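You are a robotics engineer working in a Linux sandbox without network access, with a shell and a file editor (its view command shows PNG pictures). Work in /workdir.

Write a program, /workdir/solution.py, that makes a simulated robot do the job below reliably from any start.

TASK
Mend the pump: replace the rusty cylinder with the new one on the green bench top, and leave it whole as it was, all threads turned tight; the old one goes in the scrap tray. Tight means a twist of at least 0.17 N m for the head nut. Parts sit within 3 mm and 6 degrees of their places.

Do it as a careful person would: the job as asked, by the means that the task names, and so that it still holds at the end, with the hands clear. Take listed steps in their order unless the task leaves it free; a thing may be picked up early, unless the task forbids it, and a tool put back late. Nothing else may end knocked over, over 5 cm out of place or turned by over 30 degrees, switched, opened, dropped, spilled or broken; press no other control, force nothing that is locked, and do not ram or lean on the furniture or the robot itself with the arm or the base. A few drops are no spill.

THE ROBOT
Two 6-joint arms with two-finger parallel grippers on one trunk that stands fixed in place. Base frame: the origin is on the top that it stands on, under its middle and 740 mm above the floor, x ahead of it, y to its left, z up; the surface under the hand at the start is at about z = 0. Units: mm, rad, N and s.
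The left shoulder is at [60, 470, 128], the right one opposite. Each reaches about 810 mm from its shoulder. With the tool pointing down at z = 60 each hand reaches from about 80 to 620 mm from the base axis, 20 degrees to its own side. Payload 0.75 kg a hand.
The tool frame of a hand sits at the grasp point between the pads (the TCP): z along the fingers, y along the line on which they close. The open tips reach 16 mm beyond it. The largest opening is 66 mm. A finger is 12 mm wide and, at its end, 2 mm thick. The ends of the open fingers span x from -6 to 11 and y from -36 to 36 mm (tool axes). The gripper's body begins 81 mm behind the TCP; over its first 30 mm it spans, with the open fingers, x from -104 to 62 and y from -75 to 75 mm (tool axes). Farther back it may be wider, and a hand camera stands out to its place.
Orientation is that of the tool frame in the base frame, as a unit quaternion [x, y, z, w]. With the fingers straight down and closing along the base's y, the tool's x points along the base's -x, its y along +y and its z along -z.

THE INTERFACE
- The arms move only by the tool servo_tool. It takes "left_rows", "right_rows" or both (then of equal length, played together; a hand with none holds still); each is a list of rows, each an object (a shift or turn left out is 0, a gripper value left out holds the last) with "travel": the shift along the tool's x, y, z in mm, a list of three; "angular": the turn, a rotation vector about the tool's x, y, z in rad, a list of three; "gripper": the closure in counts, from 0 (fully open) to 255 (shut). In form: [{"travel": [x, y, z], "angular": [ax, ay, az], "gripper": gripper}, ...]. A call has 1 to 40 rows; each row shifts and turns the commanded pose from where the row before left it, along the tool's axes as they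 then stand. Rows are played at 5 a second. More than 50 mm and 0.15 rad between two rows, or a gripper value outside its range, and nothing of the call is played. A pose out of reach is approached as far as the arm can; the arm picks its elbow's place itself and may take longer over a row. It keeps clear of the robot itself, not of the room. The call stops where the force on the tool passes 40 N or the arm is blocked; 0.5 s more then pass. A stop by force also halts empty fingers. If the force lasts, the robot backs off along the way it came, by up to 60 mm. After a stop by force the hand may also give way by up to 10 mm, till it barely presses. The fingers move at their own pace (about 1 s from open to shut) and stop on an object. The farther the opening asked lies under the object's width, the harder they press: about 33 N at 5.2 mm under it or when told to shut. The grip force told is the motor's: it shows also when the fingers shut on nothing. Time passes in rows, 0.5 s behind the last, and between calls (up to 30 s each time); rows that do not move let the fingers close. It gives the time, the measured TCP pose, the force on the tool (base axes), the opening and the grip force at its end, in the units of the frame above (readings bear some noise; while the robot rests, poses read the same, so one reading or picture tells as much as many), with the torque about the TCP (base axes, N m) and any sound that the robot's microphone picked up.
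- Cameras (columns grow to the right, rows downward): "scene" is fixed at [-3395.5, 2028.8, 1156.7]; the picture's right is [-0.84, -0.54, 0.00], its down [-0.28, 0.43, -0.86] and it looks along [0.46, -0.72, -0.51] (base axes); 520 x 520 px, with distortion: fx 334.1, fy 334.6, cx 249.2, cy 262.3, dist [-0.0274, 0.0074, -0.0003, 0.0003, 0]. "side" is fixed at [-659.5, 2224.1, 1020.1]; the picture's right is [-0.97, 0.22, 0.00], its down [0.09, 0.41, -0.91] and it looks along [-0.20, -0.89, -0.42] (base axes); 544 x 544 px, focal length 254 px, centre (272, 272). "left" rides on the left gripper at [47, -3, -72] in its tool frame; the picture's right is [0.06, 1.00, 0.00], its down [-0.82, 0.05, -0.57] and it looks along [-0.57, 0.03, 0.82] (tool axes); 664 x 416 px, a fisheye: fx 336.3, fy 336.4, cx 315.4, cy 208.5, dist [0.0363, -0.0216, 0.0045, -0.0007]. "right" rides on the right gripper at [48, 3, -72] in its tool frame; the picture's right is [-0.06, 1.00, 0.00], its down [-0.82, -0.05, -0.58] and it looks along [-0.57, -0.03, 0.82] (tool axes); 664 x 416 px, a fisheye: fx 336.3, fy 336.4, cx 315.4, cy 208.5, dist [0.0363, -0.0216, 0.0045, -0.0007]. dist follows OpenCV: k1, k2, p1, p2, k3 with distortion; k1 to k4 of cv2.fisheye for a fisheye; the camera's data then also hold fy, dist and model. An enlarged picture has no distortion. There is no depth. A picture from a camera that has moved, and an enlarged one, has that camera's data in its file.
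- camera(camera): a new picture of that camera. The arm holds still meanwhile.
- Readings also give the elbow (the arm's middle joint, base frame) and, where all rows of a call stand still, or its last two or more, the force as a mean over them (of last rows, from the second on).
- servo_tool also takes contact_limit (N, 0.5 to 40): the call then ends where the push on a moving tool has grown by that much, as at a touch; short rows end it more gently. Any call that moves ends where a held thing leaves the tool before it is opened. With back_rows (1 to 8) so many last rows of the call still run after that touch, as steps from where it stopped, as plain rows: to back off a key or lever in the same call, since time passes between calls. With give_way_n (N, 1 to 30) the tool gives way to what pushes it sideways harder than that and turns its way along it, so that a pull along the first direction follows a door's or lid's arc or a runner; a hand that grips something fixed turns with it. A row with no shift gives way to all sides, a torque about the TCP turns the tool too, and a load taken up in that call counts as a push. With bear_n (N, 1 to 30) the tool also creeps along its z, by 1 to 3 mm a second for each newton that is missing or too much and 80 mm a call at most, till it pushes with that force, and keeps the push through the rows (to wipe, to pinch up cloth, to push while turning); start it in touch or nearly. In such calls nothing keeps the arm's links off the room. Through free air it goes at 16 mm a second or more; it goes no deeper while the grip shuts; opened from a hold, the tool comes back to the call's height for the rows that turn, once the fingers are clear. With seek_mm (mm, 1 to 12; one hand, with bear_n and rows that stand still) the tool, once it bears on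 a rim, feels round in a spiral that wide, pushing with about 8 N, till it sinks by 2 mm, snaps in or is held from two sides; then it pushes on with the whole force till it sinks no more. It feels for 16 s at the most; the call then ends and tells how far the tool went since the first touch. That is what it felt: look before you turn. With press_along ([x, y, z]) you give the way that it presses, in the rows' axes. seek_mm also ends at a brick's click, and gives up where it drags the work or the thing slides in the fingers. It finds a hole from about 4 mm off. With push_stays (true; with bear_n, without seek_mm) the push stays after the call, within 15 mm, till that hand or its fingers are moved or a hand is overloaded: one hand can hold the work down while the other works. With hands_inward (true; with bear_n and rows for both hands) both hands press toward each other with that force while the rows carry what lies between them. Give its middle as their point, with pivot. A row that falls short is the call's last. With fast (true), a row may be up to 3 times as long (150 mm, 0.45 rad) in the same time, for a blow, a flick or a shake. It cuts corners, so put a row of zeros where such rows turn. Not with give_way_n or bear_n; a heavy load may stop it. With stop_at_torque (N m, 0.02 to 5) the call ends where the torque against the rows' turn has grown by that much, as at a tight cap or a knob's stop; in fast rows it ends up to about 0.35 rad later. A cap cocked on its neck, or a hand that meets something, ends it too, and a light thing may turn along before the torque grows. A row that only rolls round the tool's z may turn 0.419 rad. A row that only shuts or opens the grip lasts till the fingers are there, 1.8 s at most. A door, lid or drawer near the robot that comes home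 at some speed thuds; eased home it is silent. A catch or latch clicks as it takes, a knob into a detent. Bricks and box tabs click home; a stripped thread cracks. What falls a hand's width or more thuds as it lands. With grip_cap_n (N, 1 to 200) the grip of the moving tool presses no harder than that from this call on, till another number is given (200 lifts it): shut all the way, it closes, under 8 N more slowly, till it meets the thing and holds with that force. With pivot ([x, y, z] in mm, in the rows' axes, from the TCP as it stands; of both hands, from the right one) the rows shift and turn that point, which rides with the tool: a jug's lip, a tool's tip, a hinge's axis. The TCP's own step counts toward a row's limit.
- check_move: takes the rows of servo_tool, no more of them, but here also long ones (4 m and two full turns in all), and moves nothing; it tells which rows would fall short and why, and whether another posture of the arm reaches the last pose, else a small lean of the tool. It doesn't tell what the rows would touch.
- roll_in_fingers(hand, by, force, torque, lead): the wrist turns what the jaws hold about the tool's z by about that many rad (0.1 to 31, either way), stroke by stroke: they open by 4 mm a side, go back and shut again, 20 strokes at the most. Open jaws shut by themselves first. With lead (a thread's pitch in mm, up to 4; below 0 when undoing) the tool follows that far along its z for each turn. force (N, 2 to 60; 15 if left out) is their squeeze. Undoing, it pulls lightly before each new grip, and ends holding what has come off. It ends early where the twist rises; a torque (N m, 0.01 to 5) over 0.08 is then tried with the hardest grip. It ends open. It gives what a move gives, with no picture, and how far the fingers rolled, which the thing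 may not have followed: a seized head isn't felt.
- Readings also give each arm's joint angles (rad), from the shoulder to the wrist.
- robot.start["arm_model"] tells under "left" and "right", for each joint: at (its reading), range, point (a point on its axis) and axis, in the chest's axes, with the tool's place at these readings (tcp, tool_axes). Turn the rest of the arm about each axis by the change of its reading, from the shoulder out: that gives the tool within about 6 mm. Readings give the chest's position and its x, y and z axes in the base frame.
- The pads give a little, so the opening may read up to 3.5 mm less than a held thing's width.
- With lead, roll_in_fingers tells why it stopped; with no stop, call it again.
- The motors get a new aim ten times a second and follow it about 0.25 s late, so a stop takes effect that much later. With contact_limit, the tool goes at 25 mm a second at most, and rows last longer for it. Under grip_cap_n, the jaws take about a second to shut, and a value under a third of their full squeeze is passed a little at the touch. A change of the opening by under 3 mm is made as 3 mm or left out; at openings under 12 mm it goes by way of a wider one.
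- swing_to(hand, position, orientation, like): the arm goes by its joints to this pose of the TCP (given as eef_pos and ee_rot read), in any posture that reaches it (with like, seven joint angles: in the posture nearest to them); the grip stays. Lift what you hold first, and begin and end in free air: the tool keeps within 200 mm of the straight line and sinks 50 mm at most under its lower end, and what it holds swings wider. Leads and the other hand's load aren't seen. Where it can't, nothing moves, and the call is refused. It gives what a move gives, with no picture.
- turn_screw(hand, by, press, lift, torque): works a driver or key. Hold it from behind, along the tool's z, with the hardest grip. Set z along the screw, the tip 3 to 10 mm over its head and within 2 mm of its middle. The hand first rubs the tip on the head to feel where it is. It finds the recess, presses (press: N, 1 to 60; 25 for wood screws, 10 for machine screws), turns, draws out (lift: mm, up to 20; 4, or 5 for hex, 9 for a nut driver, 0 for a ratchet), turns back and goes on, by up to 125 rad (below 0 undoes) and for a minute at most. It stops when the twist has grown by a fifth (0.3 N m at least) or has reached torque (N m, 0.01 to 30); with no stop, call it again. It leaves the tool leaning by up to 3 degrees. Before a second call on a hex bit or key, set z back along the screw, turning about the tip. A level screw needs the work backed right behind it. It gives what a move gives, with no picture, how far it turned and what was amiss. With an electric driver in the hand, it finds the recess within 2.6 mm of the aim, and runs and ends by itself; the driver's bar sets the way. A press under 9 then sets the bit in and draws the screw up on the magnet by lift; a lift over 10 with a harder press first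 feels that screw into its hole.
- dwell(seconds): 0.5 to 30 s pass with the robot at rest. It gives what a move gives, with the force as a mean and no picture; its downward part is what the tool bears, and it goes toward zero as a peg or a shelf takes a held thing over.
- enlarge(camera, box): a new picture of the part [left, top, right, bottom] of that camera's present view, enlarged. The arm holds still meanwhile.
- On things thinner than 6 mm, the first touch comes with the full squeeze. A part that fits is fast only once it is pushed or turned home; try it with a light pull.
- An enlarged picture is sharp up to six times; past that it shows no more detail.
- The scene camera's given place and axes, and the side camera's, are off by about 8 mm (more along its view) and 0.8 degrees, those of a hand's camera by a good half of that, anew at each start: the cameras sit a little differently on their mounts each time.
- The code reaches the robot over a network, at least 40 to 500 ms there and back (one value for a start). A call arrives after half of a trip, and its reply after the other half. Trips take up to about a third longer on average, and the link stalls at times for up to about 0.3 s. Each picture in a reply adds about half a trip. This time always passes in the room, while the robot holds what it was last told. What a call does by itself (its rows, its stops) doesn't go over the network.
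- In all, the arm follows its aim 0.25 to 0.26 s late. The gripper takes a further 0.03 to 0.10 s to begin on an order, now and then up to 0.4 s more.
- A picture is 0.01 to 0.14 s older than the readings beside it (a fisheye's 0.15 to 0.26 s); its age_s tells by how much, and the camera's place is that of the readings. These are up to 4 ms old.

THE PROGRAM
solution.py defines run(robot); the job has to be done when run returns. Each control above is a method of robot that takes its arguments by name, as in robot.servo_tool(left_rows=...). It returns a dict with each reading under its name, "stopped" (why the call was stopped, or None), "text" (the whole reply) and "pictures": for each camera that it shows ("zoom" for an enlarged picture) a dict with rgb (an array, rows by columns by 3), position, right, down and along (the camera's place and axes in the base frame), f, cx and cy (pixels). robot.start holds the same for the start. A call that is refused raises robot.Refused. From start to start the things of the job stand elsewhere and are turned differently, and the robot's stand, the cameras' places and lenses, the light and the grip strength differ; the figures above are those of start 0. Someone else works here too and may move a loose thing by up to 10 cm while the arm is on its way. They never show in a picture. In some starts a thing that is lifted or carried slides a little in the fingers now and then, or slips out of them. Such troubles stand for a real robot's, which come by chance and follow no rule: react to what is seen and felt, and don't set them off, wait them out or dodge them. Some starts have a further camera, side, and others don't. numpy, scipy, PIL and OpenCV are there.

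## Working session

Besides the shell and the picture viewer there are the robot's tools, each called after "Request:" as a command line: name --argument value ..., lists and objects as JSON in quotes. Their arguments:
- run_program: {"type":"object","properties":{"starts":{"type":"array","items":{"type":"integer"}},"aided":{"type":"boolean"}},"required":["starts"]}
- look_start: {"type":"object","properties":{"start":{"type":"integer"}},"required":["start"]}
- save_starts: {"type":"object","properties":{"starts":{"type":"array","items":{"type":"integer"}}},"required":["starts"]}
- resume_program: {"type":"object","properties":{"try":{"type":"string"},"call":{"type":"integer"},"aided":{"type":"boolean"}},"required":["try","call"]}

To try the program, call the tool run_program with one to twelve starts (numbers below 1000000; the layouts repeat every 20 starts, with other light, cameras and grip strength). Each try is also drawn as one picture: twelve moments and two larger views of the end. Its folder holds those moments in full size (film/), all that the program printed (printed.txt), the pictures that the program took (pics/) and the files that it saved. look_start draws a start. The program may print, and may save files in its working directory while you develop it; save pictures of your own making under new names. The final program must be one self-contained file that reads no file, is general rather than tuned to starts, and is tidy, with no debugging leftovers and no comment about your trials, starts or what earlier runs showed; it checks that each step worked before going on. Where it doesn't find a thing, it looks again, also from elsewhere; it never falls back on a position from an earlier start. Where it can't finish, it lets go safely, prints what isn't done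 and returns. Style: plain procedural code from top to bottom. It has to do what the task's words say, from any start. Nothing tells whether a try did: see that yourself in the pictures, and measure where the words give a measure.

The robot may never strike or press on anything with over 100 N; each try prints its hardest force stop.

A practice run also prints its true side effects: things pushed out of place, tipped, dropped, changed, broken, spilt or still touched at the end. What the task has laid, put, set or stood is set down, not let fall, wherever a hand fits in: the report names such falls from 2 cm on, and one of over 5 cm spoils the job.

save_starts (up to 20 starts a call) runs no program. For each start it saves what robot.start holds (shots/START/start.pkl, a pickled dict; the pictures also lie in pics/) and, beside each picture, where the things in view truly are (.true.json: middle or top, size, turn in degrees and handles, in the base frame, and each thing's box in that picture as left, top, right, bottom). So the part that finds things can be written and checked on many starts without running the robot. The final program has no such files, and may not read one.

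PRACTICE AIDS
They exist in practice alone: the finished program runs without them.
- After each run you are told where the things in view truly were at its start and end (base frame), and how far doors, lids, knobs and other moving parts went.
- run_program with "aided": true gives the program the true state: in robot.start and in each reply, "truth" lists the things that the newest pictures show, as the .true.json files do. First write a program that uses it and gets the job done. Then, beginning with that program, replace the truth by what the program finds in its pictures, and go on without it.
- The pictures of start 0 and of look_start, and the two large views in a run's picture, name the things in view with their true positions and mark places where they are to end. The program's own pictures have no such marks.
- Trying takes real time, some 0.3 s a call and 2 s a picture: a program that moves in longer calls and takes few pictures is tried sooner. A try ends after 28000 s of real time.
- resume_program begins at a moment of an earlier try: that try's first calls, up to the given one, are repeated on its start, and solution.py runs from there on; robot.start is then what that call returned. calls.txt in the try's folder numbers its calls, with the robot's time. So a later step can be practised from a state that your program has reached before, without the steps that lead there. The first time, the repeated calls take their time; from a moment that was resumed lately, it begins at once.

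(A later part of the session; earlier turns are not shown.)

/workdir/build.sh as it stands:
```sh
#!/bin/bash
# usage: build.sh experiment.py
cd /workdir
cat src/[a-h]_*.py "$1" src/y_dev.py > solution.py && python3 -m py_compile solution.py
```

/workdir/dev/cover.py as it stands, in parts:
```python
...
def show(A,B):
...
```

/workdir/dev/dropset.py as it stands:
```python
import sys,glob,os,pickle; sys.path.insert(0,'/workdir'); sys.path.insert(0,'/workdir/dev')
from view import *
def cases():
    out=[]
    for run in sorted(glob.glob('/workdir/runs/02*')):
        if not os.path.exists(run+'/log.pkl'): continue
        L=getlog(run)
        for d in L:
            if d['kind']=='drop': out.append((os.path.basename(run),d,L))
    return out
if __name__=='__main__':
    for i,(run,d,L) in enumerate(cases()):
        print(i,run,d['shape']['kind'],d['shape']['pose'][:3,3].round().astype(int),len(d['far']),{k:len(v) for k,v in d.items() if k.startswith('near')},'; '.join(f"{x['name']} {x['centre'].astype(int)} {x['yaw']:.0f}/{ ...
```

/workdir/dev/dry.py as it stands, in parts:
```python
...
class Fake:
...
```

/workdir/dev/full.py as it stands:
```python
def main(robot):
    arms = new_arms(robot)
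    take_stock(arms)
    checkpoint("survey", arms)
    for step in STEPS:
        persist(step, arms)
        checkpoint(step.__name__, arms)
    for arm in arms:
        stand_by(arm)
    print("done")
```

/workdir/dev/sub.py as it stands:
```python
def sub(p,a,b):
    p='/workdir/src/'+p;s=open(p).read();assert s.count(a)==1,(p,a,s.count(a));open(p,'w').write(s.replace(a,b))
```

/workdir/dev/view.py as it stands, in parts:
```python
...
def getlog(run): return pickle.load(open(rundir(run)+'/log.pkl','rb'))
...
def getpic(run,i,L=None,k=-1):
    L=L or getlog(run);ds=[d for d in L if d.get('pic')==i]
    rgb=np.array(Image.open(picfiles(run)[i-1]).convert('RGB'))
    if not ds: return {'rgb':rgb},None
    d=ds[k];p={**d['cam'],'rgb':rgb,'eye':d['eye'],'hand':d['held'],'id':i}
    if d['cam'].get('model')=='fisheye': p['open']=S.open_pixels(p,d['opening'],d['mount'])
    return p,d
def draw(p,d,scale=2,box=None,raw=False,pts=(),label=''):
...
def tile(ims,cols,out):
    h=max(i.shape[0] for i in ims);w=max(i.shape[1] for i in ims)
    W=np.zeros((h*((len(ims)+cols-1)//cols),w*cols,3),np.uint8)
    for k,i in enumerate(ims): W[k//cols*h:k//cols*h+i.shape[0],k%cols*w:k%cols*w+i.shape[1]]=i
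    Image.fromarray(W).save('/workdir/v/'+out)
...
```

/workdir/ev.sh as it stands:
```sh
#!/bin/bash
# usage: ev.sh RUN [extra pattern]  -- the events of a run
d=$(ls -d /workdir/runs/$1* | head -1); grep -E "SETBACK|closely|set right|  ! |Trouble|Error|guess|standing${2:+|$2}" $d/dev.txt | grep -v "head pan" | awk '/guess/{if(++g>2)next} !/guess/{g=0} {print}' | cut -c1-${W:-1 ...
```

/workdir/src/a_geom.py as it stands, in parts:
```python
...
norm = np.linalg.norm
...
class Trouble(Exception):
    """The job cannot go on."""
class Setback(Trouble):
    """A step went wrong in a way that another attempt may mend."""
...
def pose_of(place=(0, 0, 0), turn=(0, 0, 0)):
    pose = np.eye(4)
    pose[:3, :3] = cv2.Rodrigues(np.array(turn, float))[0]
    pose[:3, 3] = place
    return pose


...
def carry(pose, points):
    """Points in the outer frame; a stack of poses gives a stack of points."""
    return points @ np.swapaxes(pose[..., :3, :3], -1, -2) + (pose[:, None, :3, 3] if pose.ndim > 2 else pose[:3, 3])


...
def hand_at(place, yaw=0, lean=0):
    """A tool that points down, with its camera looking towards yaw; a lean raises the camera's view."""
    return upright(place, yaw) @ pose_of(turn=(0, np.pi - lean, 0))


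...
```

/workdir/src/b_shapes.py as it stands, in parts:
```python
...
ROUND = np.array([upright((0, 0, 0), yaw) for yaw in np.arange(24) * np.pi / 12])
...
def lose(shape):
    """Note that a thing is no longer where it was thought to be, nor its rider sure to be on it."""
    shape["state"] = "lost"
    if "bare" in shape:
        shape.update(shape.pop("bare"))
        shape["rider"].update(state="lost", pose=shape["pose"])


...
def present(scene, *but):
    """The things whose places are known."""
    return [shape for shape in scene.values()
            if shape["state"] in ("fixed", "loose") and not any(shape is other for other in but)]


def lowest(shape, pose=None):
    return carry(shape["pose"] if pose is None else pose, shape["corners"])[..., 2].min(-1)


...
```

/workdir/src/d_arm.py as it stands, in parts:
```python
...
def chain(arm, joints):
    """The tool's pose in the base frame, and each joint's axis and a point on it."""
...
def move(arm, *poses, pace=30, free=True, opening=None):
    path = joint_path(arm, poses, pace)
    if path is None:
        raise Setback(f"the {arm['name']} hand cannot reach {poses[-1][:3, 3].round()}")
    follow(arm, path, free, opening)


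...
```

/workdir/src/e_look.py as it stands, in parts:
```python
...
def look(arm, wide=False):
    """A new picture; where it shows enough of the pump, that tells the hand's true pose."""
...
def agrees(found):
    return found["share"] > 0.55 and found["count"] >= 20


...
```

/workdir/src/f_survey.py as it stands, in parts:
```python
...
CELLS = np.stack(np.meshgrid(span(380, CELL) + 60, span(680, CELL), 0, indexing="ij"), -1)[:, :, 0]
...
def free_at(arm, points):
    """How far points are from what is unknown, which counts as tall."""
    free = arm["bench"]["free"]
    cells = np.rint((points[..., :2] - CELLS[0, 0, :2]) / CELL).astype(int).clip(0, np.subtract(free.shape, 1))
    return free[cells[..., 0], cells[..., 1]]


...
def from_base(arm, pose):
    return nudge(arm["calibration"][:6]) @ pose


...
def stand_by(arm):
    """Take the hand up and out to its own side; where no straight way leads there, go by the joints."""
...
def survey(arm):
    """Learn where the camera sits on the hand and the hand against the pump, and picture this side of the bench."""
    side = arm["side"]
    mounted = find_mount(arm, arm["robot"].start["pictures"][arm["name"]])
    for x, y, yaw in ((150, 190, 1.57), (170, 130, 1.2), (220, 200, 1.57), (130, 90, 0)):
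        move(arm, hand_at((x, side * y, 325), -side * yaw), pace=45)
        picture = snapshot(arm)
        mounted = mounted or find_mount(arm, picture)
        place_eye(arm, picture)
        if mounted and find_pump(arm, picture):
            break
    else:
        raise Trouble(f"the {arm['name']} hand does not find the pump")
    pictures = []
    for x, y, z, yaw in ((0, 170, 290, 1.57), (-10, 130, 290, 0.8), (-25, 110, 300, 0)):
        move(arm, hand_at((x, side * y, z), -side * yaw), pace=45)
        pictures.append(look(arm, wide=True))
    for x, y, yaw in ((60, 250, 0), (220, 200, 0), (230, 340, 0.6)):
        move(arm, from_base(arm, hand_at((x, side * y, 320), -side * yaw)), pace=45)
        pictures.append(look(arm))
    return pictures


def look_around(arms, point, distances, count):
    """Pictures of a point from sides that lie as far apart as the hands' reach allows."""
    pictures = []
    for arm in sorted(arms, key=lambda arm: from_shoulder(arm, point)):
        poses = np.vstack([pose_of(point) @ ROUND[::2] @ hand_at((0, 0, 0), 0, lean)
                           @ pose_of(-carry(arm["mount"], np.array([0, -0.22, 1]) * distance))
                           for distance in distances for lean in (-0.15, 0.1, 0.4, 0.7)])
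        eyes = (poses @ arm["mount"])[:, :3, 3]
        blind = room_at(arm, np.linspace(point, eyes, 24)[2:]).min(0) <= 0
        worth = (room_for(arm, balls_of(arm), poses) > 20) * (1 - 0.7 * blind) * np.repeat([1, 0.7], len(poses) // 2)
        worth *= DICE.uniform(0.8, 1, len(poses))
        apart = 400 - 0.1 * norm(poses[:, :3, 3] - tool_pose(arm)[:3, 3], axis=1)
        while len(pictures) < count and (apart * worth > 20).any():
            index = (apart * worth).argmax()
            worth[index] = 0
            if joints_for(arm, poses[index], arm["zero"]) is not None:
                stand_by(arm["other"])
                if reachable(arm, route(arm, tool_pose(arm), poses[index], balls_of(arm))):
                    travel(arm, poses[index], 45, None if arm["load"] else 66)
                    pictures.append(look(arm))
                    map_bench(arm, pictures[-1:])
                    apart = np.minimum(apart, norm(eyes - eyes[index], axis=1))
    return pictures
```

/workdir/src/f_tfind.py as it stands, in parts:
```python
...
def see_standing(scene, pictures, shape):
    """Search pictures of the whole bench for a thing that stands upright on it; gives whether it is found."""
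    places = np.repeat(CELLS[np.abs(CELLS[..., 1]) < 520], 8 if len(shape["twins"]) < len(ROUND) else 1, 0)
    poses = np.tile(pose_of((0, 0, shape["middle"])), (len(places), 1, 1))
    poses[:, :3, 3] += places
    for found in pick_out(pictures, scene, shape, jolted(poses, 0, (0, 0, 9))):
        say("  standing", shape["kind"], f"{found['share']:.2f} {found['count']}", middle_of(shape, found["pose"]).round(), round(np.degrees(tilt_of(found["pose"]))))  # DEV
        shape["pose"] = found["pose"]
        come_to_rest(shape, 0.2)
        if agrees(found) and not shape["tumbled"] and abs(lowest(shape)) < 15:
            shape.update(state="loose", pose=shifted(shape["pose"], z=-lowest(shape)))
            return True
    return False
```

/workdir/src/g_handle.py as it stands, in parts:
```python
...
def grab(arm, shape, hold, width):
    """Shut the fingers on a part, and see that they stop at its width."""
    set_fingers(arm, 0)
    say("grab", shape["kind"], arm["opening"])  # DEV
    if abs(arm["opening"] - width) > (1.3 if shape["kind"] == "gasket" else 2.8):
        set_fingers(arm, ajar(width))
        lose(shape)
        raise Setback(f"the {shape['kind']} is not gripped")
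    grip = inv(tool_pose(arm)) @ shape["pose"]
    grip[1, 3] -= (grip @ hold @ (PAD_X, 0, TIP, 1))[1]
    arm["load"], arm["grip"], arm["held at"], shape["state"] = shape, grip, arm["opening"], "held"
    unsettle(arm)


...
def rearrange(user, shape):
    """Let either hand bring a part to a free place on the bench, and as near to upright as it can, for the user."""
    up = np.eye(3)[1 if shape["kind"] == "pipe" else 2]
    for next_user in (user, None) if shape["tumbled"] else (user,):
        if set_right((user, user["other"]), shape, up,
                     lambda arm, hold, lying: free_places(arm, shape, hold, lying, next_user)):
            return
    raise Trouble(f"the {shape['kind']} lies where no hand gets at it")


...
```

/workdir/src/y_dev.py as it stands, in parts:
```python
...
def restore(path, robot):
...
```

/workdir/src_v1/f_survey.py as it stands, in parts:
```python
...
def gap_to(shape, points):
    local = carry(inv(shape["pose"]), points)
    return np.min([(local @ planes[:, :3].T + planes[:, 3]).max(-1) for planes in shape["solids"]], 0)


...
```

View /workdir/v/a.png

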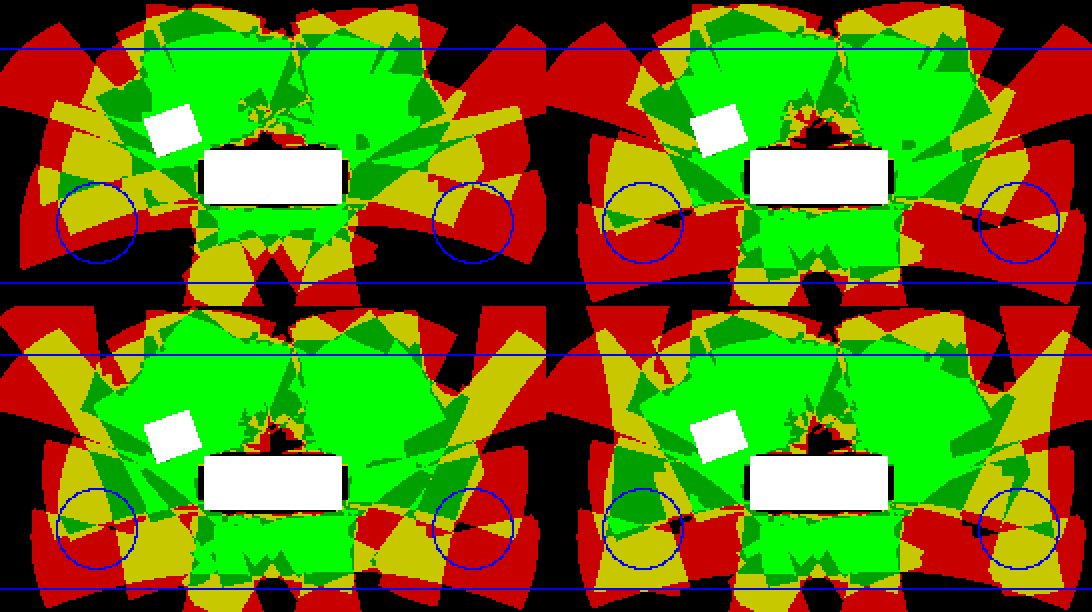

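```bash
cd /workdir/dev && export OMP_NUM_THREADS=1 && sed -i '/^tile(\[show/,$d' cover.py && cat >> cover.py <<'F'
tile([show(A,((60,230,0,-.35),(220,200,0,0),(280,420,1.2,-.2),(170,290,2.7,-.1))),
 show(A,((40,280,0,-.35),(220,200,0,0),(280,400,1.2,-.2),(200,290,2.9,0))),
 show(A,((60,250,0,-.4),(220,200,0,0),(270,400,.9,-.2),(170,330,2.2,-.2))),
 show(A,((40,280,0,-.35),(220,200,0,0),(280,420,1.2,-.2),(230,340,.6,0)))],2,'a.png')
F
python3 cover.py
```

```text
(no output)
```

View /workdir/v/a.png

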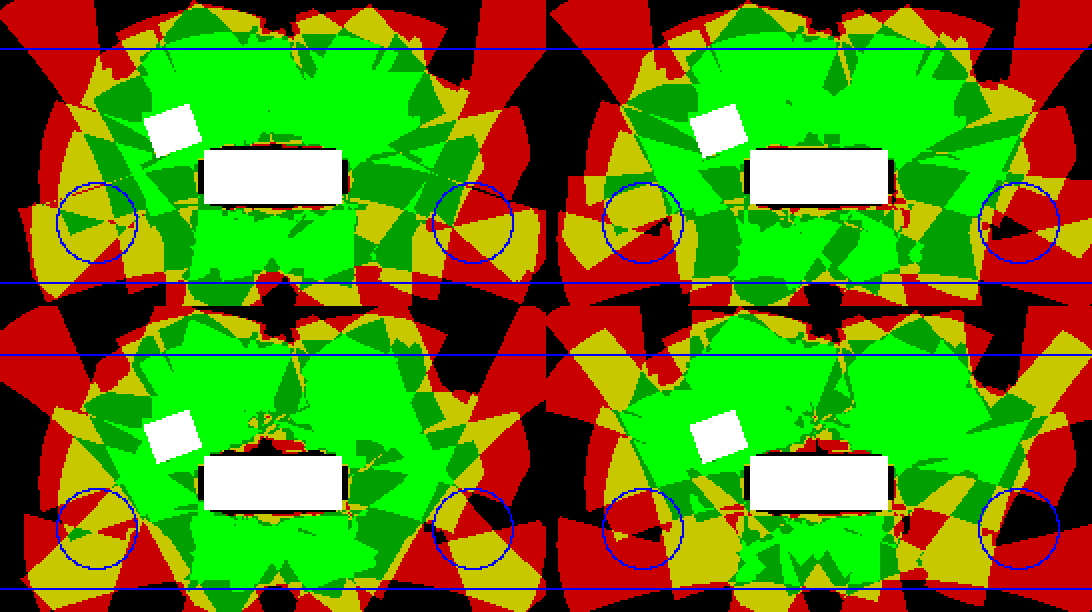

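```bash
cd /workdir/dev && export OMP_NUM_THREADS=1 && python3 - <<'F'
from sub import sub
sub('f_survey.py','''    for x, y, yaw in ((60, 250, 0), (220, 200, 0), (230, 340, 0.6)):
        move(arm, from_base(arm, hand_at((x, side * y, 320), -side * yaw)), pace=45)
        pictures.append(look(arm))
    return pictures''','''    for x, y, yaw, lean in ((60, 260, 0, -0.4), (220, 200, 0, 0), (275, 400, 1, -0.2), (190, 300, 2.6, 0)):
        move(arm, from_base(arm, hand_at((x, side * y, 320), -side * yaw, lean)), pace=45)
        pictures.append(look(arm))
    stand_by(arm)
    return pictures''')
sub('f_tfind.py','''    places = np.repeat(CELLS[np.abs(CELLS[..., 1]) < 520], 8 if len(shape["twins"]) < len(ROUND) else 1, 0)
''','''    places = CELLS[(np.abs(CELLS[..., 1]) < 520) & (gap_to(scene["body"], CELLS + (0, 0, 4)) > 20)]
    places = np.repeat(places, 8 if len(shape["twins"]) < len(ROUND) else 1, 0)
''')
sub('f_tfind.py','''        if agrees(found) and not shape["tumbled"] and abs(lowest(shape)) < 15:''','''        if agrees(found) and found["count"] > 100 and not shape["tumbled"] and abs(lowest(shape)) < 15:''')
sub('g_handle.py','''    raise Trouble(f"the {shape['kind']} lies where no hand gets at it")''','''    lose(shape)
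    raise Setback(f"the {shape['kind']} lies where no hand gets at it")''')
F
cd ..; grep -h "standing" runs/0[23]*/dev.txt | cut -c1-80 | sort -k5 -n | awk '$5>0.5' | awk '{print $4,$5,$6}' | sort | uniq | tr '\n' ';'; echo; W=150 ./ev.sh 033_start87 "tray|CHECKPOINT" | tail -40
```

```text
cylinder 0.57 42;cylinder 0.64 482;cylinder 0.66 463;cylinder 0.66 523;cylinder 0.67 262;cylinder 0.69 453;cylinder 0.70 240;cylinder 0.71 541;cylinder 0.72 322;cylinder 0.74 287;tray 0.65 218;tray 0.69 467;tray 0.75 1052;tray 0.76 1031;tray 0.78 988;tray 0.79 1105;tray 0.81 621;tray 0.84 694;tray 0.85 556;tray 0.92 530;tray 0.97 240;
[30 p14]   standing tray 0.81 621 [ 53. 306.  12.] 1
[30 p14]   standing cylinder 0.70 240 [  -5. -314.   26.] 0
[30 p14] CHECKPOINT survey
[51 p19] CHECKPOINT park_pipe
[169 p41] CHECKPOINT strip_head
[181 p44]   ! servo_tool DEV DROP: the held thing left the tool ['heard: thud']
[181 p44] SETBACK scrap_cylinder the cylinder slipped out of the fingers
[181 p44] CHECKPOINT call181
[194 p48]   guess cylinder 4 0.76 0.40 [ 12. 228.  28.] 90
[203 p51] closely cylinder 3 0.78 0.35 [ 11. 228.  28.] 90
[206 p51] set right cylinder left width 54.6 pick -30.0 set -60.0 tilt 90.0 to 0.0 [185. 385.   0.] fails 0.0
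[247 p60]    spot left 0.49 52 tray [0. 0. 0.] [0. 0. 0.] at [ 53.  305.6   0. ]
[247 p60] SETBACK scrap_cylinder the tray is not where it was
[247 p60] CHECKPOINT call247
[260 p64]   guess tray 4 0.42 0.31 [ 57. 327.  14.] 3
[260 p64]   guess tray 4 0.30 0.22 [ 68. 317.  12.] 2
[282 p71] closely tray 3 0.11 0.02 [ 30. -94.  19.] 8
[282 p71]   guess tray 4 0.85 0.13 [ 45. -59. 195.] 3
[291 p74] closely tray 3 0.14 0.04 [ 49. -39.  62.] 5
[291 p74]   guess tray 4 0.45 0.33 [ 58. 328.  10.] 3
[291 p74]   guess tray 4 0.16 0.11 [157. 265.  25.] 10
[314 p81] closely tray 3 0.31 0.21 [ 57. 326.  13.] 1
[314 p81]   guess tray 4 0.63 0.47 [ 58. 327.  12.] 0
[314 p81]   guess tray 4 0.36 0.28 [ 38. 330.  12.] 0
[335 p88] closely tray 3 0.30 0.18 [ 57. 328.  21.] 12
[335 p88]   guess tray 4 0.82 0.16 [ 58. 326.  14.] 0
[335 p88]   guess tray 4 0.44 0.23 [ 92. -80. 200.] 10
[349 p92] closely tray 0 0.57 0.21 [-271.  669.   22.] 15
[349 p92]   guess tray 4 0.59 0.05 [ 46. 304.  26.] 21
[358 p95] closely tray 3 0.43 0.30 [ 59. 328.   9.] 4
[358 p95]   guess tray 4 0.43 0.04 [ 49. 267.  40.] 25
[358 p95]   guess tray 4 0.35 0.16 [-93. -90. 201.] 13
[382 p102] closely tray 3 0.36 0.21 [  6. -80. 152.] 3
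[382 p102]   guess tray 4 0.49 0.16 [   7. -110.  159.] 6
[382 p102]   guess tray 4 0.00 0.00 [74. 22. 39.] 4
    raise Trouble(f"the {shape['kind']} is not found")
<run_path>.Trouble: the tray is not found
```

```bash
cd /workdir && export OMP_NUM_THREADS=1 && python3 dev/view.py 033_start87 a.png 3 0.7 45 47 60 61 62 63 79 80 81; grep -i -A8 "side effect" runs/033_start87/printed.txt | head
```

```text
(no output)
```

View /workdir/v/a.png

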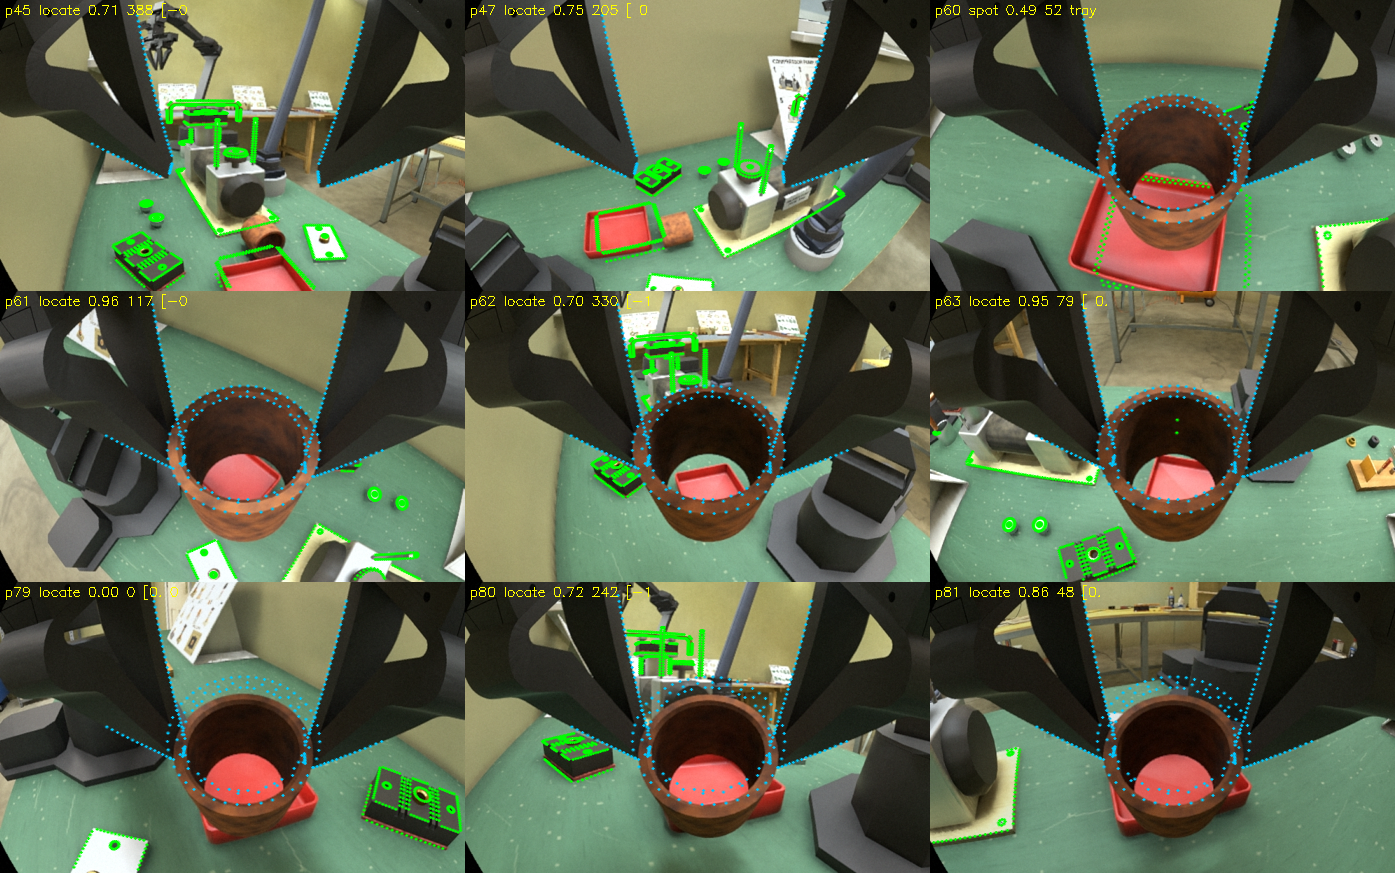

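```bash
cd /workdir/dev && python3 - <<'F'
from sub import sub
sub('f_survey.py','''        poses = np.vstack([pose_of(point) @ ROUND[::2] @ hand_at((0, 0, 0), 0, lean)
                           @ pose_of(-carry(arm["mount"], np.array([0, -0.22, 1]) * distance))
                           for distance in distances for lean in (-0.15, 0.1, 0.4, 0.7)])''','''        sight = np.array((0.55, -0.25, 0.8) if arm["load"] else (0, -0.22, 1))
        poses = np.vstack([pose_of(point) @ ROUND[::2] @ hand_at((0, 0, 0), 0, lean)
                           @ pose_of(-carry(arm["mount"], sight * distance))
                           for distance in distances for lean in (-0.15, 0.1, 0.4, 0.7)])''')
F
cd ..; W=175 ./ev.sh 033_start88 "CHECKPOINT [a-bd-z]" | grep -v guess
```

```text
[30 p14]   standing tray 0.76 1031 [126. 220.  12.] 1
[30 p14]   standing cylinder 0.66 523 [  31. -242.   26.] 1
[30 p14] CHECKPOINT survey
[53 p19] CHECKPOINT park_pipe
[84 p23]   ! servo_tool DEV DROP: the held thing left the tool []
[84 p23] SETBACK strip_head the nut slipped out of the fingers
[106 p30] closely nut 3 0.80 0.48 [ 19.  78. 197.] 65
[109 p30] set right nut right width 22.6 pick -28.0 set -52.0 tilt 65.0 to 0.0 [-175. -110.    0.] fails 0.0
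[142 p35] set right nut right width 22.6 pick -45.0 set -45.0 tilt 0.0 to 0.0 [-115. -110.    0.] fails 10.0
[167 p40] set right nut right width 22.6 pick -53.0 set -52.0 tilt 0.0 to 0.0 [-175. -110.    0.] fails 2.0
[181 p43] SETBACK strip_head the right hand cannot reach [-161. -135.   60.]
[226 p50]   ! servo_tool DEV DROP: the held thing left the tool ['heard: thud']
[226 p50] SETBACK strip_head the nut slipped out of the fingers
[248 p57] closely nut 3 0.86 0.43 [155.  68.  15.] 4
[261 p60]   ! servo_tool DEV DROP: the held thing left the tool ['heard: thud']
[261 p60] SETBACK strip_head the gasket slipped out of the fingers
[283 p67] closely cover 3 0.54 0.17 [  0.  95. 147.] 179
[304 p74] closely cover 3 0.62 0.11 [-55.  62.  40.] 88
[313 p77] closely cover 3 0.58 0.20 [  0.  95. 147.] 179
[349 p88] closely cover 3 0.77 0.40 [ 98. 313.  16.] 180
[371 p95] closely gasket 3 0.83 0.54 [-48. 103. 147.] 60
[374 p95] set right gasket left width 57.9 pick -43.0 set -23.0 tilt 60.0 to 0.0 [-160.  220.    0.] fails 0.0
[409 p102]   ! servo_tool DEV DROP: the held thing left the tool []
[409 p102] SETBACK strip_head the plate slipped out of the fingers
[431 p109] closely plate 3 0.71 0.44 [  0.  95. 154.] 1
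[452 p116] closely valve 3 0.87 0.60 [  1.  95. 162.] 1
[476 p121] CHECKPOINT strip_head
[486 p123]   ! servo_tool DEV DROP: the held thing left the tool []
[486 p123] SETBACK scrap_cylinder the cylinder slipped out of the fingers
[522 p134] closely cylinder 3 0.86 0.43 [  1.  95. 126.] 180
[546 p140] CHECKPOINT scrap_cylinder
[561 p142]   ! servo_tool DEV DROP: the held thing left the tool []
[561 p142] SETBACK fit_cylinder the cylinder slipped out of the fingers
[583 p149] closely cylinder 3 0.50 0.29 [  25. -251.   25.] 0
[592 p152] closely cylinder 3 0.53 0.27 [ 153. -294.   35.] 93
[613 p159] closely cylinder 3 0.59 0.35 [  26. -251.   25.] 0
[658 p171] CHECKPOINT fit_cylinder
[671 p174]   ! servo_tool DEV DROP: the held thing left the tool []
[671 p174] SETBACK build_head the plate slipped out of the fingers
[693 p181] closely plate 3 0.70 0.45 [-147.   99.    4.] 0
[715 p188] closely valve 3 0.60 0.18 [  0. -95. 190.] 137
[737 p195] closely valve 3 0.48 0.30 [-135.  258.    3.] 95
[746 p198] closely valve 3 0.38 0.11 [-122.  226.    2.] 150
[767 p205] closely valve 3 0.84 0.61 [-146.   99.   11.] 1
[810 p216]   ! servo_tool stopped in row 5 (left hand): the held thing left the tool; the commanded pose is now the measured one []
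[810 p216] SETBACK build_head the gasket slipped out of the fingers
[813 p216]   ! servo_tool  ['heard: thud']
[832 p223] closely gasket 3 0.63 0.45 [ 36. 325.  20.] 20
[835 p223] set right gasket left width 57.9 pick -5.0 set -15.0 tilt 20.0 to 0.0 [125. 445.   0.] fails 0.0
[849 p226]   ! servo_tool stopped in row 14 (left hand): the held thing left the tool; the commanded pose is now the measured one ['heard: thud']
[849 p226] SETBACK build_head the gasket slipped out of the fingers
[872 p233] closely gasket 3 0.85 0.60 [108. 424.   3.] 0
[902 p240] set right cover left width 55.5 pick 0.0 set -90.0 tilt 180.0 to 90.0 [132. 428.  50.] fails 0.0
[921 p245]   ! servo_tool stopped in row 11 (left hand): the arm was blocked (forearm on something outside); the commanded pose is now the measured one ['the left forearm lean
[921 p245] SETBACK build_head stopped in row 11 (left hand): the arm was blocked (forearm on something outside); the commanded pose is now the measured one
[922 p245]   ! servo_tool  ['the left forearm leant on something, up to 35 N', 'hardest press of base, trunk or arm so far: 44 N']
[923 p245]   ! servo_tool  ['hardest press of base, trunk or arm so far: 44 N']
[924 p245]   ! servo_tool stopped in row 6 (left hand): the arm was blocked (forearm on something outside); the commanded pose is now the measured one ['the left forearm leant
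[924 p245] SETBACK build_head stopped in row 6 (left hand): the arm was blocked (forearm on something outside); the commanded pose is now the measured one
[925 p245]   ! servo_tool  ['hardest press of base, trunk or arm so far: 44 N']
[926 p245]   ! servo_tool  ['hardest press of base, trunk or arm so far: 44 N']
[927 p245]   ! servo_tool stopped in row 6 (left hand): the arm was blocked; the commanded pose is now the measured one ['the left forearm leant on something, up to 40 N', 'ha
[927 p245] SETBACK build_head stopped in row 6 (left hand): the arm was blocked; the commanded pose is now the measured one
[928 p245]   ! servo_tool  ['hardest press of base, trunk or arm so far: 44 N']
[929 p245]   ! servo_tool  ['hardest press of base, trunk or arm so far: 44 N']
[930 p245]   ! servo_tool stopped in row 8 (left hand): the arm was blocked (forearm on something outside); the commanded pose is now the measured one ['the left forearm leant
[930 p245] SETBACK build_head stopped in row 8 (left hand): the arm was blocked (forearm on something outside); the commanded pose is now the measured one
[931 p245]   ! servo_tool  ['hardest press of base, trunk or arm so far: 44 N']
[932 p245]   ! servo_tool stopped in row 4 (left hand): the arm was blocked (forearm on something outside); the commanded pose is now the measured one ['the left forearm leant
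    raise Setback(stop) if arm["stops"] < 5 else Trouble(f"the {arm['name']} arm is stopped again and again")
<run_path>.Trouble: the left arm is stopped again and again
```

```bash
cd /workdir && export OMP_NUM_THREADS=1 && awk -F'[][ ]' '$2>=768 && $2<=921' runs/033_start88/dev.txt | grep -v "guess\|truth" | cut -c1-210; python3 - <<'F'
import sys; sys.path.insert(0,'dev')
from view import *
L=getlog('033_start88')
for d in L:
    if d['kind']=='call' and 915<=d['call']<=925:
        r=d['reply'];print(d['call'],d['name'],r.get('left_eef_pos'),r.get('left_elbow'),r.get('left_joint angles'),r.get('left_ft_force'))
F
```

```text
[771 p206]    spot left 0.89 94 plate [-0.4  0.1 -0.5] [ 0.2  0.  -0. ] at [-147.    99.4   -0.5]
[771 p206]    spot left 0.88 63 valve [ 0.5 -0.1 -1. ] [-0. -0.  0.] at [-146.5   99.3   -1.5]
[773 p207]    spot left 0.80 90 plate [-0.1 -0.5  0. ] [ 0.2  0.1 -0. ] at [-147.1   98.9   -0.5]
[773 p207]    spot left 0.89 64 valve [ 0.4 -0.1 -0.3] [-0.  0. -0.] at [-146.7   98.7   -0.8]
[776 p207] close in plate [-0.5  0.3  0.2] [0.1 0.2 0.1]
[777 p207] grab plate 55.5
[780 p208]    grip left 0.93 96 plate [-0.1 -0.1 -0.5] [-0.  -0.1 -0.2] at [-147.4   99.3   28.8] 0.8
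[783 p209]    grip left 0.93 99 plate [ 0.1 -0.1 -0.1] [ 0.1 -0.   0.1] at [  0.4  95.3 213.4] 0.1
[785 p210]    grip left 0.93 100 plate [0. 0. 0.] [-0.  0.  0.] at [ -0.2  94.1 198.6] 0.0
[788 p210]   above [ 0.1 -0.4 -0.7] [ 0.  -0.1 -0.2]
[789 p210]    press [ 0.6 -0.  -0.5] [-0.  -0.1  0.1] F [0.2, -1.1, -0.6] slack [ 1  0  2  1 -1 -1] open 55.5
[790 p211]    grip left 0.93 100 plate [ 0.  0. -0.] [ 0.  0. -0.] at [  0.6  95.  188.5] 0.1
[791 p211]    press [ 0.2  0.7 -0.9] [ 0.2  0.  -0.1] F [0.8, -4.5, 9.5] slack [  1   2   5   1 -10   3] open 55.5
[795 p212]    spot left 0.96 98 plate [0.5 1.3 0.1] [ 0.2 -0.1  0.1] at [  0.5  96.3 150.1]
[795 p212]    spot left 0.88 63 valve [ 0.1 -0.2 -0.5] [-0.  0.  0.] at [  0.5  96.1 149.5]
[798 p213]    spot left 1.00 70 gasket [-0.3 -1.2  0.7] [-0.   0.   0.1] at [-160.4  217.5    0.5]
[800 p214]    locate left 0.00 0 [0. 0. 0.] [0. 0. 0.]
[800 p214]    spot left 0.92 72 gasket [-0.6  0.2 -0.2] [-0.   0.1 -0. ] at [-161.   217.7    0.2]
[802 p214] close in gasket [ 0.5 -0.2  0.2] [-0.1  0.   0.1]
[803 p214] grab gasket 57.9
[806 p215]    locate left 0.00 0 [0. 0. 0.] [0. 0. 0.]
[806 p215]    grip left 0.93 68 gasket [ 0.2  0.1 -0.2] [-0.1 -0.2 -0.1] at [-160.7  217.4   30.5] 0.3
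[809 p216]    grip left 0.84 61 gasket [-0.3  0.2  1.1] [-0.  -1.   0.1] at [  1.   94.2 214.3] 1.2
[810 p216]   ! servo_tool stopped in row 5 (left hand): the held thing left the tool; the commanded pose is now the measured one []
[810 p216] SETBACK build_head the gasket slipped out of the fingers
[810 p216] CHECKPOINT call810
[813 p216]   ! servo_tool  ['heard: thud']
[817 p218]    locate left 0.66 290 [ 0.7 -0.2  0.2] [ 0.2  0.  -0.1]
[826 p221]    locate left 0.00 0 [0. 0. 0.] [0. 0. 0.]
[832 p223] closely gasket 3 0.63 0.45 [ 36. 325.  20.] 20
[832 p223]    found left 
[835 p223] set right gasket left width 57.9 pick -5.0 set -15.0 tilt 20.0 to 0.0 [125. 445.   0.] fails 0.0
[837 p224]    spot left 0.78 117 gasket [-0.4  1.   0.7] [0.4 1.3 0.1] at [ 36.  325.3  18.5]
[839 p225]    locate left 0.00 0 [0. 0. 0.] [0. 0. 0.]
[839 p225]    spot left 0.71 104 gasket [ 0.6 -1.   0.4] [-0.6 -0.4 -0.3] at [ 36.7 324.4  18.9]
[844 p225] close in gasket [-0.6  1.2  0.1] [ 0.1 -0.  -0.2]
[845 p225] grab gasket 57.6
[848 p226]    locate left 0.00 0 [0. 0. 0.] [0. 0. 0.]
[848 p226]    grip left 0.75 109 gasket [0.6 0.  0.4] [-0.1 -0.4  0. ] at [ 35.2 325.8  49. ] 20.0
[849 p226]   ! servo_tool stopped in row 14 (left hand): the held thing left the tool; the commanded pose is now the measured one ['heard: thud']
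[849 p226] SETBACK build_head the gasket slipped out of the fingers
[849 p226] CHECKPOINT call849
[853 p227]    locate left 0.00 0 [0. 0. 0.] [0. 0. 0.]
[862 p230]    locate left 0.00 0 [0. 0. 0.] [0. 0. 0.]
[865 p231]    locate left 0.00 0 [0. 0. 0.] [0. 0. 0.]
[872 p233]    locate left 0.00 0 [0. 0. 0.] [0. 0. 0.]
[872 p233] closely gasket 3 0.85 0.60 [108. 424.   3.] 0
[872 p233]    found left 
[876 p234]    spot left 0.97 69 gasket [0.3 0.3 0.3] [0. 0. 0.] at [108.2 424.4   0.8]
[878 p235]    spot left 0.97 71 gasket [0.1 0.1 0.1] [0.1 0.  0.1] at [108.3 424.5   0.8]
[880 p235] close in gasket [ 0.1 -0.4  0. ] [-0.1 -0.   0.1]
[881 p235] grab gasket 57.9
[884 p236]    grip left 0.96 70 gasket [-0.1 -0.1 -0.2] [-0.   0.1  0.1] at [107.7 424.6  30.4] 0.2
[887 p237]    grip left 0.89 65 gasket [-0.   0.1 -0. ] [0.1 0.3 0.1] at [ -1.   93.4 207.7] 0.8
[889 p238]    grip left 0.89 65 gasket [ 0. -0. -0.] [ 0.1  0.  -0. ] at [  0.4  94.4 196.8] 0.2
[892 p238]   above [ 0.3 -0.1 -0.5] [-0.1 -0.  -0.1]
[893 p238]    press [-0.5  0.7 -1.4] [-0.   0.1 -0.1] F [0.0, -0.2, -2.4] slack [ 0  2 -4 -2  1  2] open 57.9
[894 p239]    grip left 0.87 60 gasket [-0.4  0.4  1.4] [-0.2 -1.2 -0.3] at [ -0.   96.1 186.2] 1.1
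[895 p239]    press [-1.4  0.7 -1.2] [-0.2 -0.2  0.1] F [-0.2, 1.0, -1.4] slack [-4  8 -3  2  0 -6] open 57.9
[899 p240]    spot left 0.88 64 gasket [-0.6 -0.2  0.7] [-0. -0. -0.] at [ -0.6  94.8 158.7]
[902 p240] set right cover left width 55.5 pick 0.0 set -90.0 tilt 180.0 to 90.0 [132. 428.  50.] fails 0.0
[904 p241]    spot left 0.84 68 cover [0.6 0.  0.4] [ 0.3 -1.2  0.2] at [ 98.5 312.8  31.3]
[906 p242]    spot left 0.83 67 cover [ 0.   0.1 -0.6] [-0.5  0.8 -0. ] at [ 98.6 312.9  30.7]
[908 p242] close in cover [-0.7  0.4 -0.6] [-0.  -0.  -0.1]
[909 p242] grab cover 55.8
[912 p243]    locate left 0.67 6 [0. 0. 0.] [0. 0. 0.]
[912 p243]    grip left 0.80 65 cover [ 0.4  0.3 -0.4] [0.1 0.1 0.6] at [ 98.3 313.3  60.9] 179.4
[914 p244]    locate left 0.00 0 [0. 0. 0.] [0. 0. 0.]
[914 p244]    grip left 0.49 40 cover [0. 0. 0.] [0. 0. 0.] at [135.3 425.7  84.5] 89.6
[916 p244]    press [0.2 0.2 0.7] [-0.2  0.2  0.1] F [-3.3, -1.5, 4.0] slack [ 1  5 -1 -4 -8 -5] open 55.8
[920 p245]    spot left 0.74 59 cover [-0.  -1.   1.1] [ 4.  -2.2 -0.4] at [133.5 427.9  52.5]
[921 p245]   ! servo_tool stopped in row 11 (left hand): the arm was blocked (forearm on something outside); the commanded pose is now the measured one ['the left forearm leant on something, up to 44 N', 'harde
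[921 p245] SETBACK build_head stopped in row 11 (left hand): the arm was blocked (forearm on something outside); the commanded pose is now the measured one
[921 p245] CHECKPOINT call921
915 servo_tool [305.9, 458.4, 85.7] [254.0, 567.0, 344.0] [-0.463, 0.592, 0.0, 1.997, 0.719, 1.99, -2.854] [-2.6, -0.5, -2.1]
916 servo_tool [306.9, 458.8, 78.9] [258.0, 568.1, 340.0] [-0.461, 0.611, 0.0, 1.988, 0.714, 1.977, -2.862] [-3.3, -1.5, 4.0]
917 servo_tool [307.0, 458.9, 79.0] [258.0, 568.1, 340.0] [-0.461, 0.611, 0.0, 1.986, 0.714, 1.979, -2.861] [-2.0, -0.8, -1.9]
918 servo_tool [307.1, 458.9, 79.0] [258.0, 568.1, 340.0] [-0.461, 0.611, 0.0, 1.986, 0.714, 1.979, -2.861] [-2.5, -0.4, -1.7]
919 servo_tool [342.5, 518.6, 79.8] [267.9, 596.9, 313.0] [-0.548, 0.726, 0.0, 1.719, 0.675, 2.133, -2.803] [-2.9, -3.5, -0.2]
920 camera None None None None
921 servo_tool [337.6, 499.3, 89.6] [259.8, 558.9, 342.1] [-0.421, 0.602, 0.0, 1.716, 0.513, 2.063, -2.103] [-1.1, 13.5, -14.4]
922 servo_tool [338.8, 497.6, 90.6] [259.8, 559.0, 340.7] [-0.421, 0.602, 0.0, 1.717, 0.527, 2.065, -2.147] [-0.1, 0.0, -1.1]
923 servo_tool [340.7, 495.7, 92.3] [259.8, 559.0, 340.7] [-0.421, 0.602, 0.0, 1.717, 0.545, 2.068, -2.189] [0.2, 0.4, -0.3]
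924 servo_tool [340.0, 493.0, 94.7] [257.0, 555.9, 346.0] [-0.41, 0.583, 0.0, 1.724, 0.538, 2.058, -2.129] [0.1, -0.2, 0.0]
925 servo_tool [340.0, 492.9, 94.8] [257.0, 555.9, 346.0] [-0.41, 0.583, 0.0, 1.724, 0.538, 2.058, -2.129] [-1.3, -0.7, -0.3]
```

View /workdir/runs/033_start88/film.png

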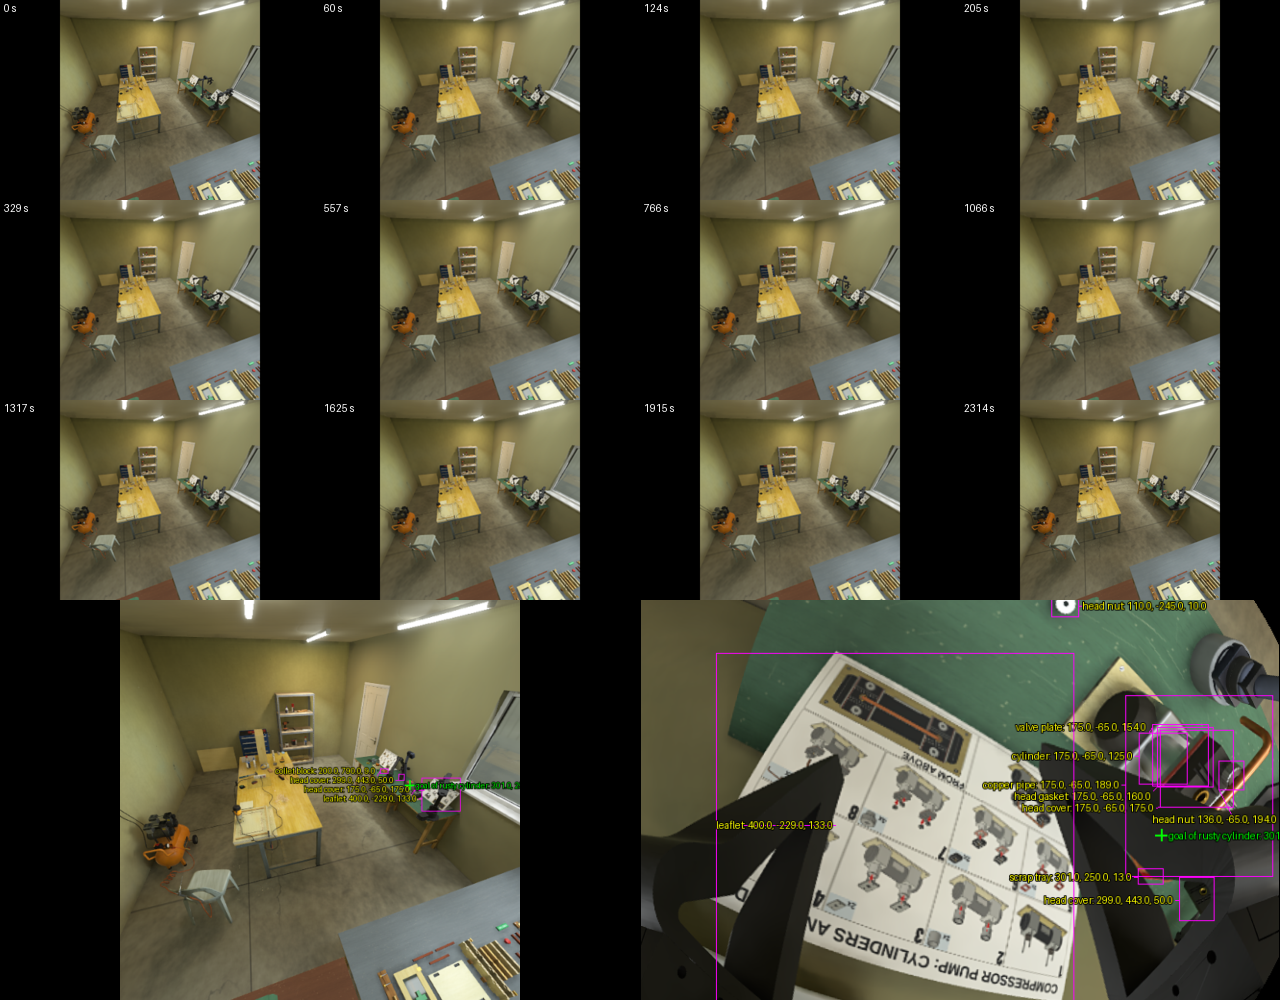

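```bash
cd /workdir && export OMP_NUM_THREADS=1 && ./build.sh dev/full.py && cd dev && cat > t88.py <<'F'
from PIL import Image
from findtest import *
import dry
arms=S.restore('/workdir/runs/033_start88/ck_call921.pkl',dry.Fake());sc=arms[0]['scene'];a,b=arms
L=getlog('033_start88')
P=[]
for d in L:
    if d['kind']=='call' and d['call'] in(916,919,921,924):
        j=np.array(d['reply']['left_joint angles'])[S.JOINTS];t,ax,pts=S.chain(a,j);print(d['call'],t[:3,3].round(),pts[2].round(),pts[4].round());P.append(S.carry(S.from_base(a,np.eye(4)),pts[4]))
print(a['bench']['wall'],S.free_at(a,np.array(P)))
im=np.dstack([(a['bench']['free']>0)*120]*3).astype(np.uint8)
for v in S.present(sc): im[S.gap_to(v,S.CELLS+(0,0,4))<1]=(255,200,0)
for p in P: im[S.norm(S.CELLS[...,:2]-p[:2],axis=-1)<6]=(255,0,0)
ims=[cv2.resize(im[::-1,::-1],None,fx=2.4,fy=2.4,interpolation=0)]
for i in (7,227,230,231): p,d=getpic('033_start88',i,L);ims.append(draw(p,d,1,raw=True,pts=[(np.array(P),(255,0,0))]))
tile(ims,2,'a.png')
F
python3 t88.py
```

```text
916 [307. 459.  79.] [258. 568. 340.] [397. 637.  83.]
919 [343. 519.  80.] [268. 597. 313.] [432. 697.  83.]
921 [338. 500.  90.] [260. 560. 342.] [461. 650. 138.]
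924 [340. 493.  95.] [257. 556. 346.] [461. 644. 144.]
320.0 [80. 25. 15. 15.]
```

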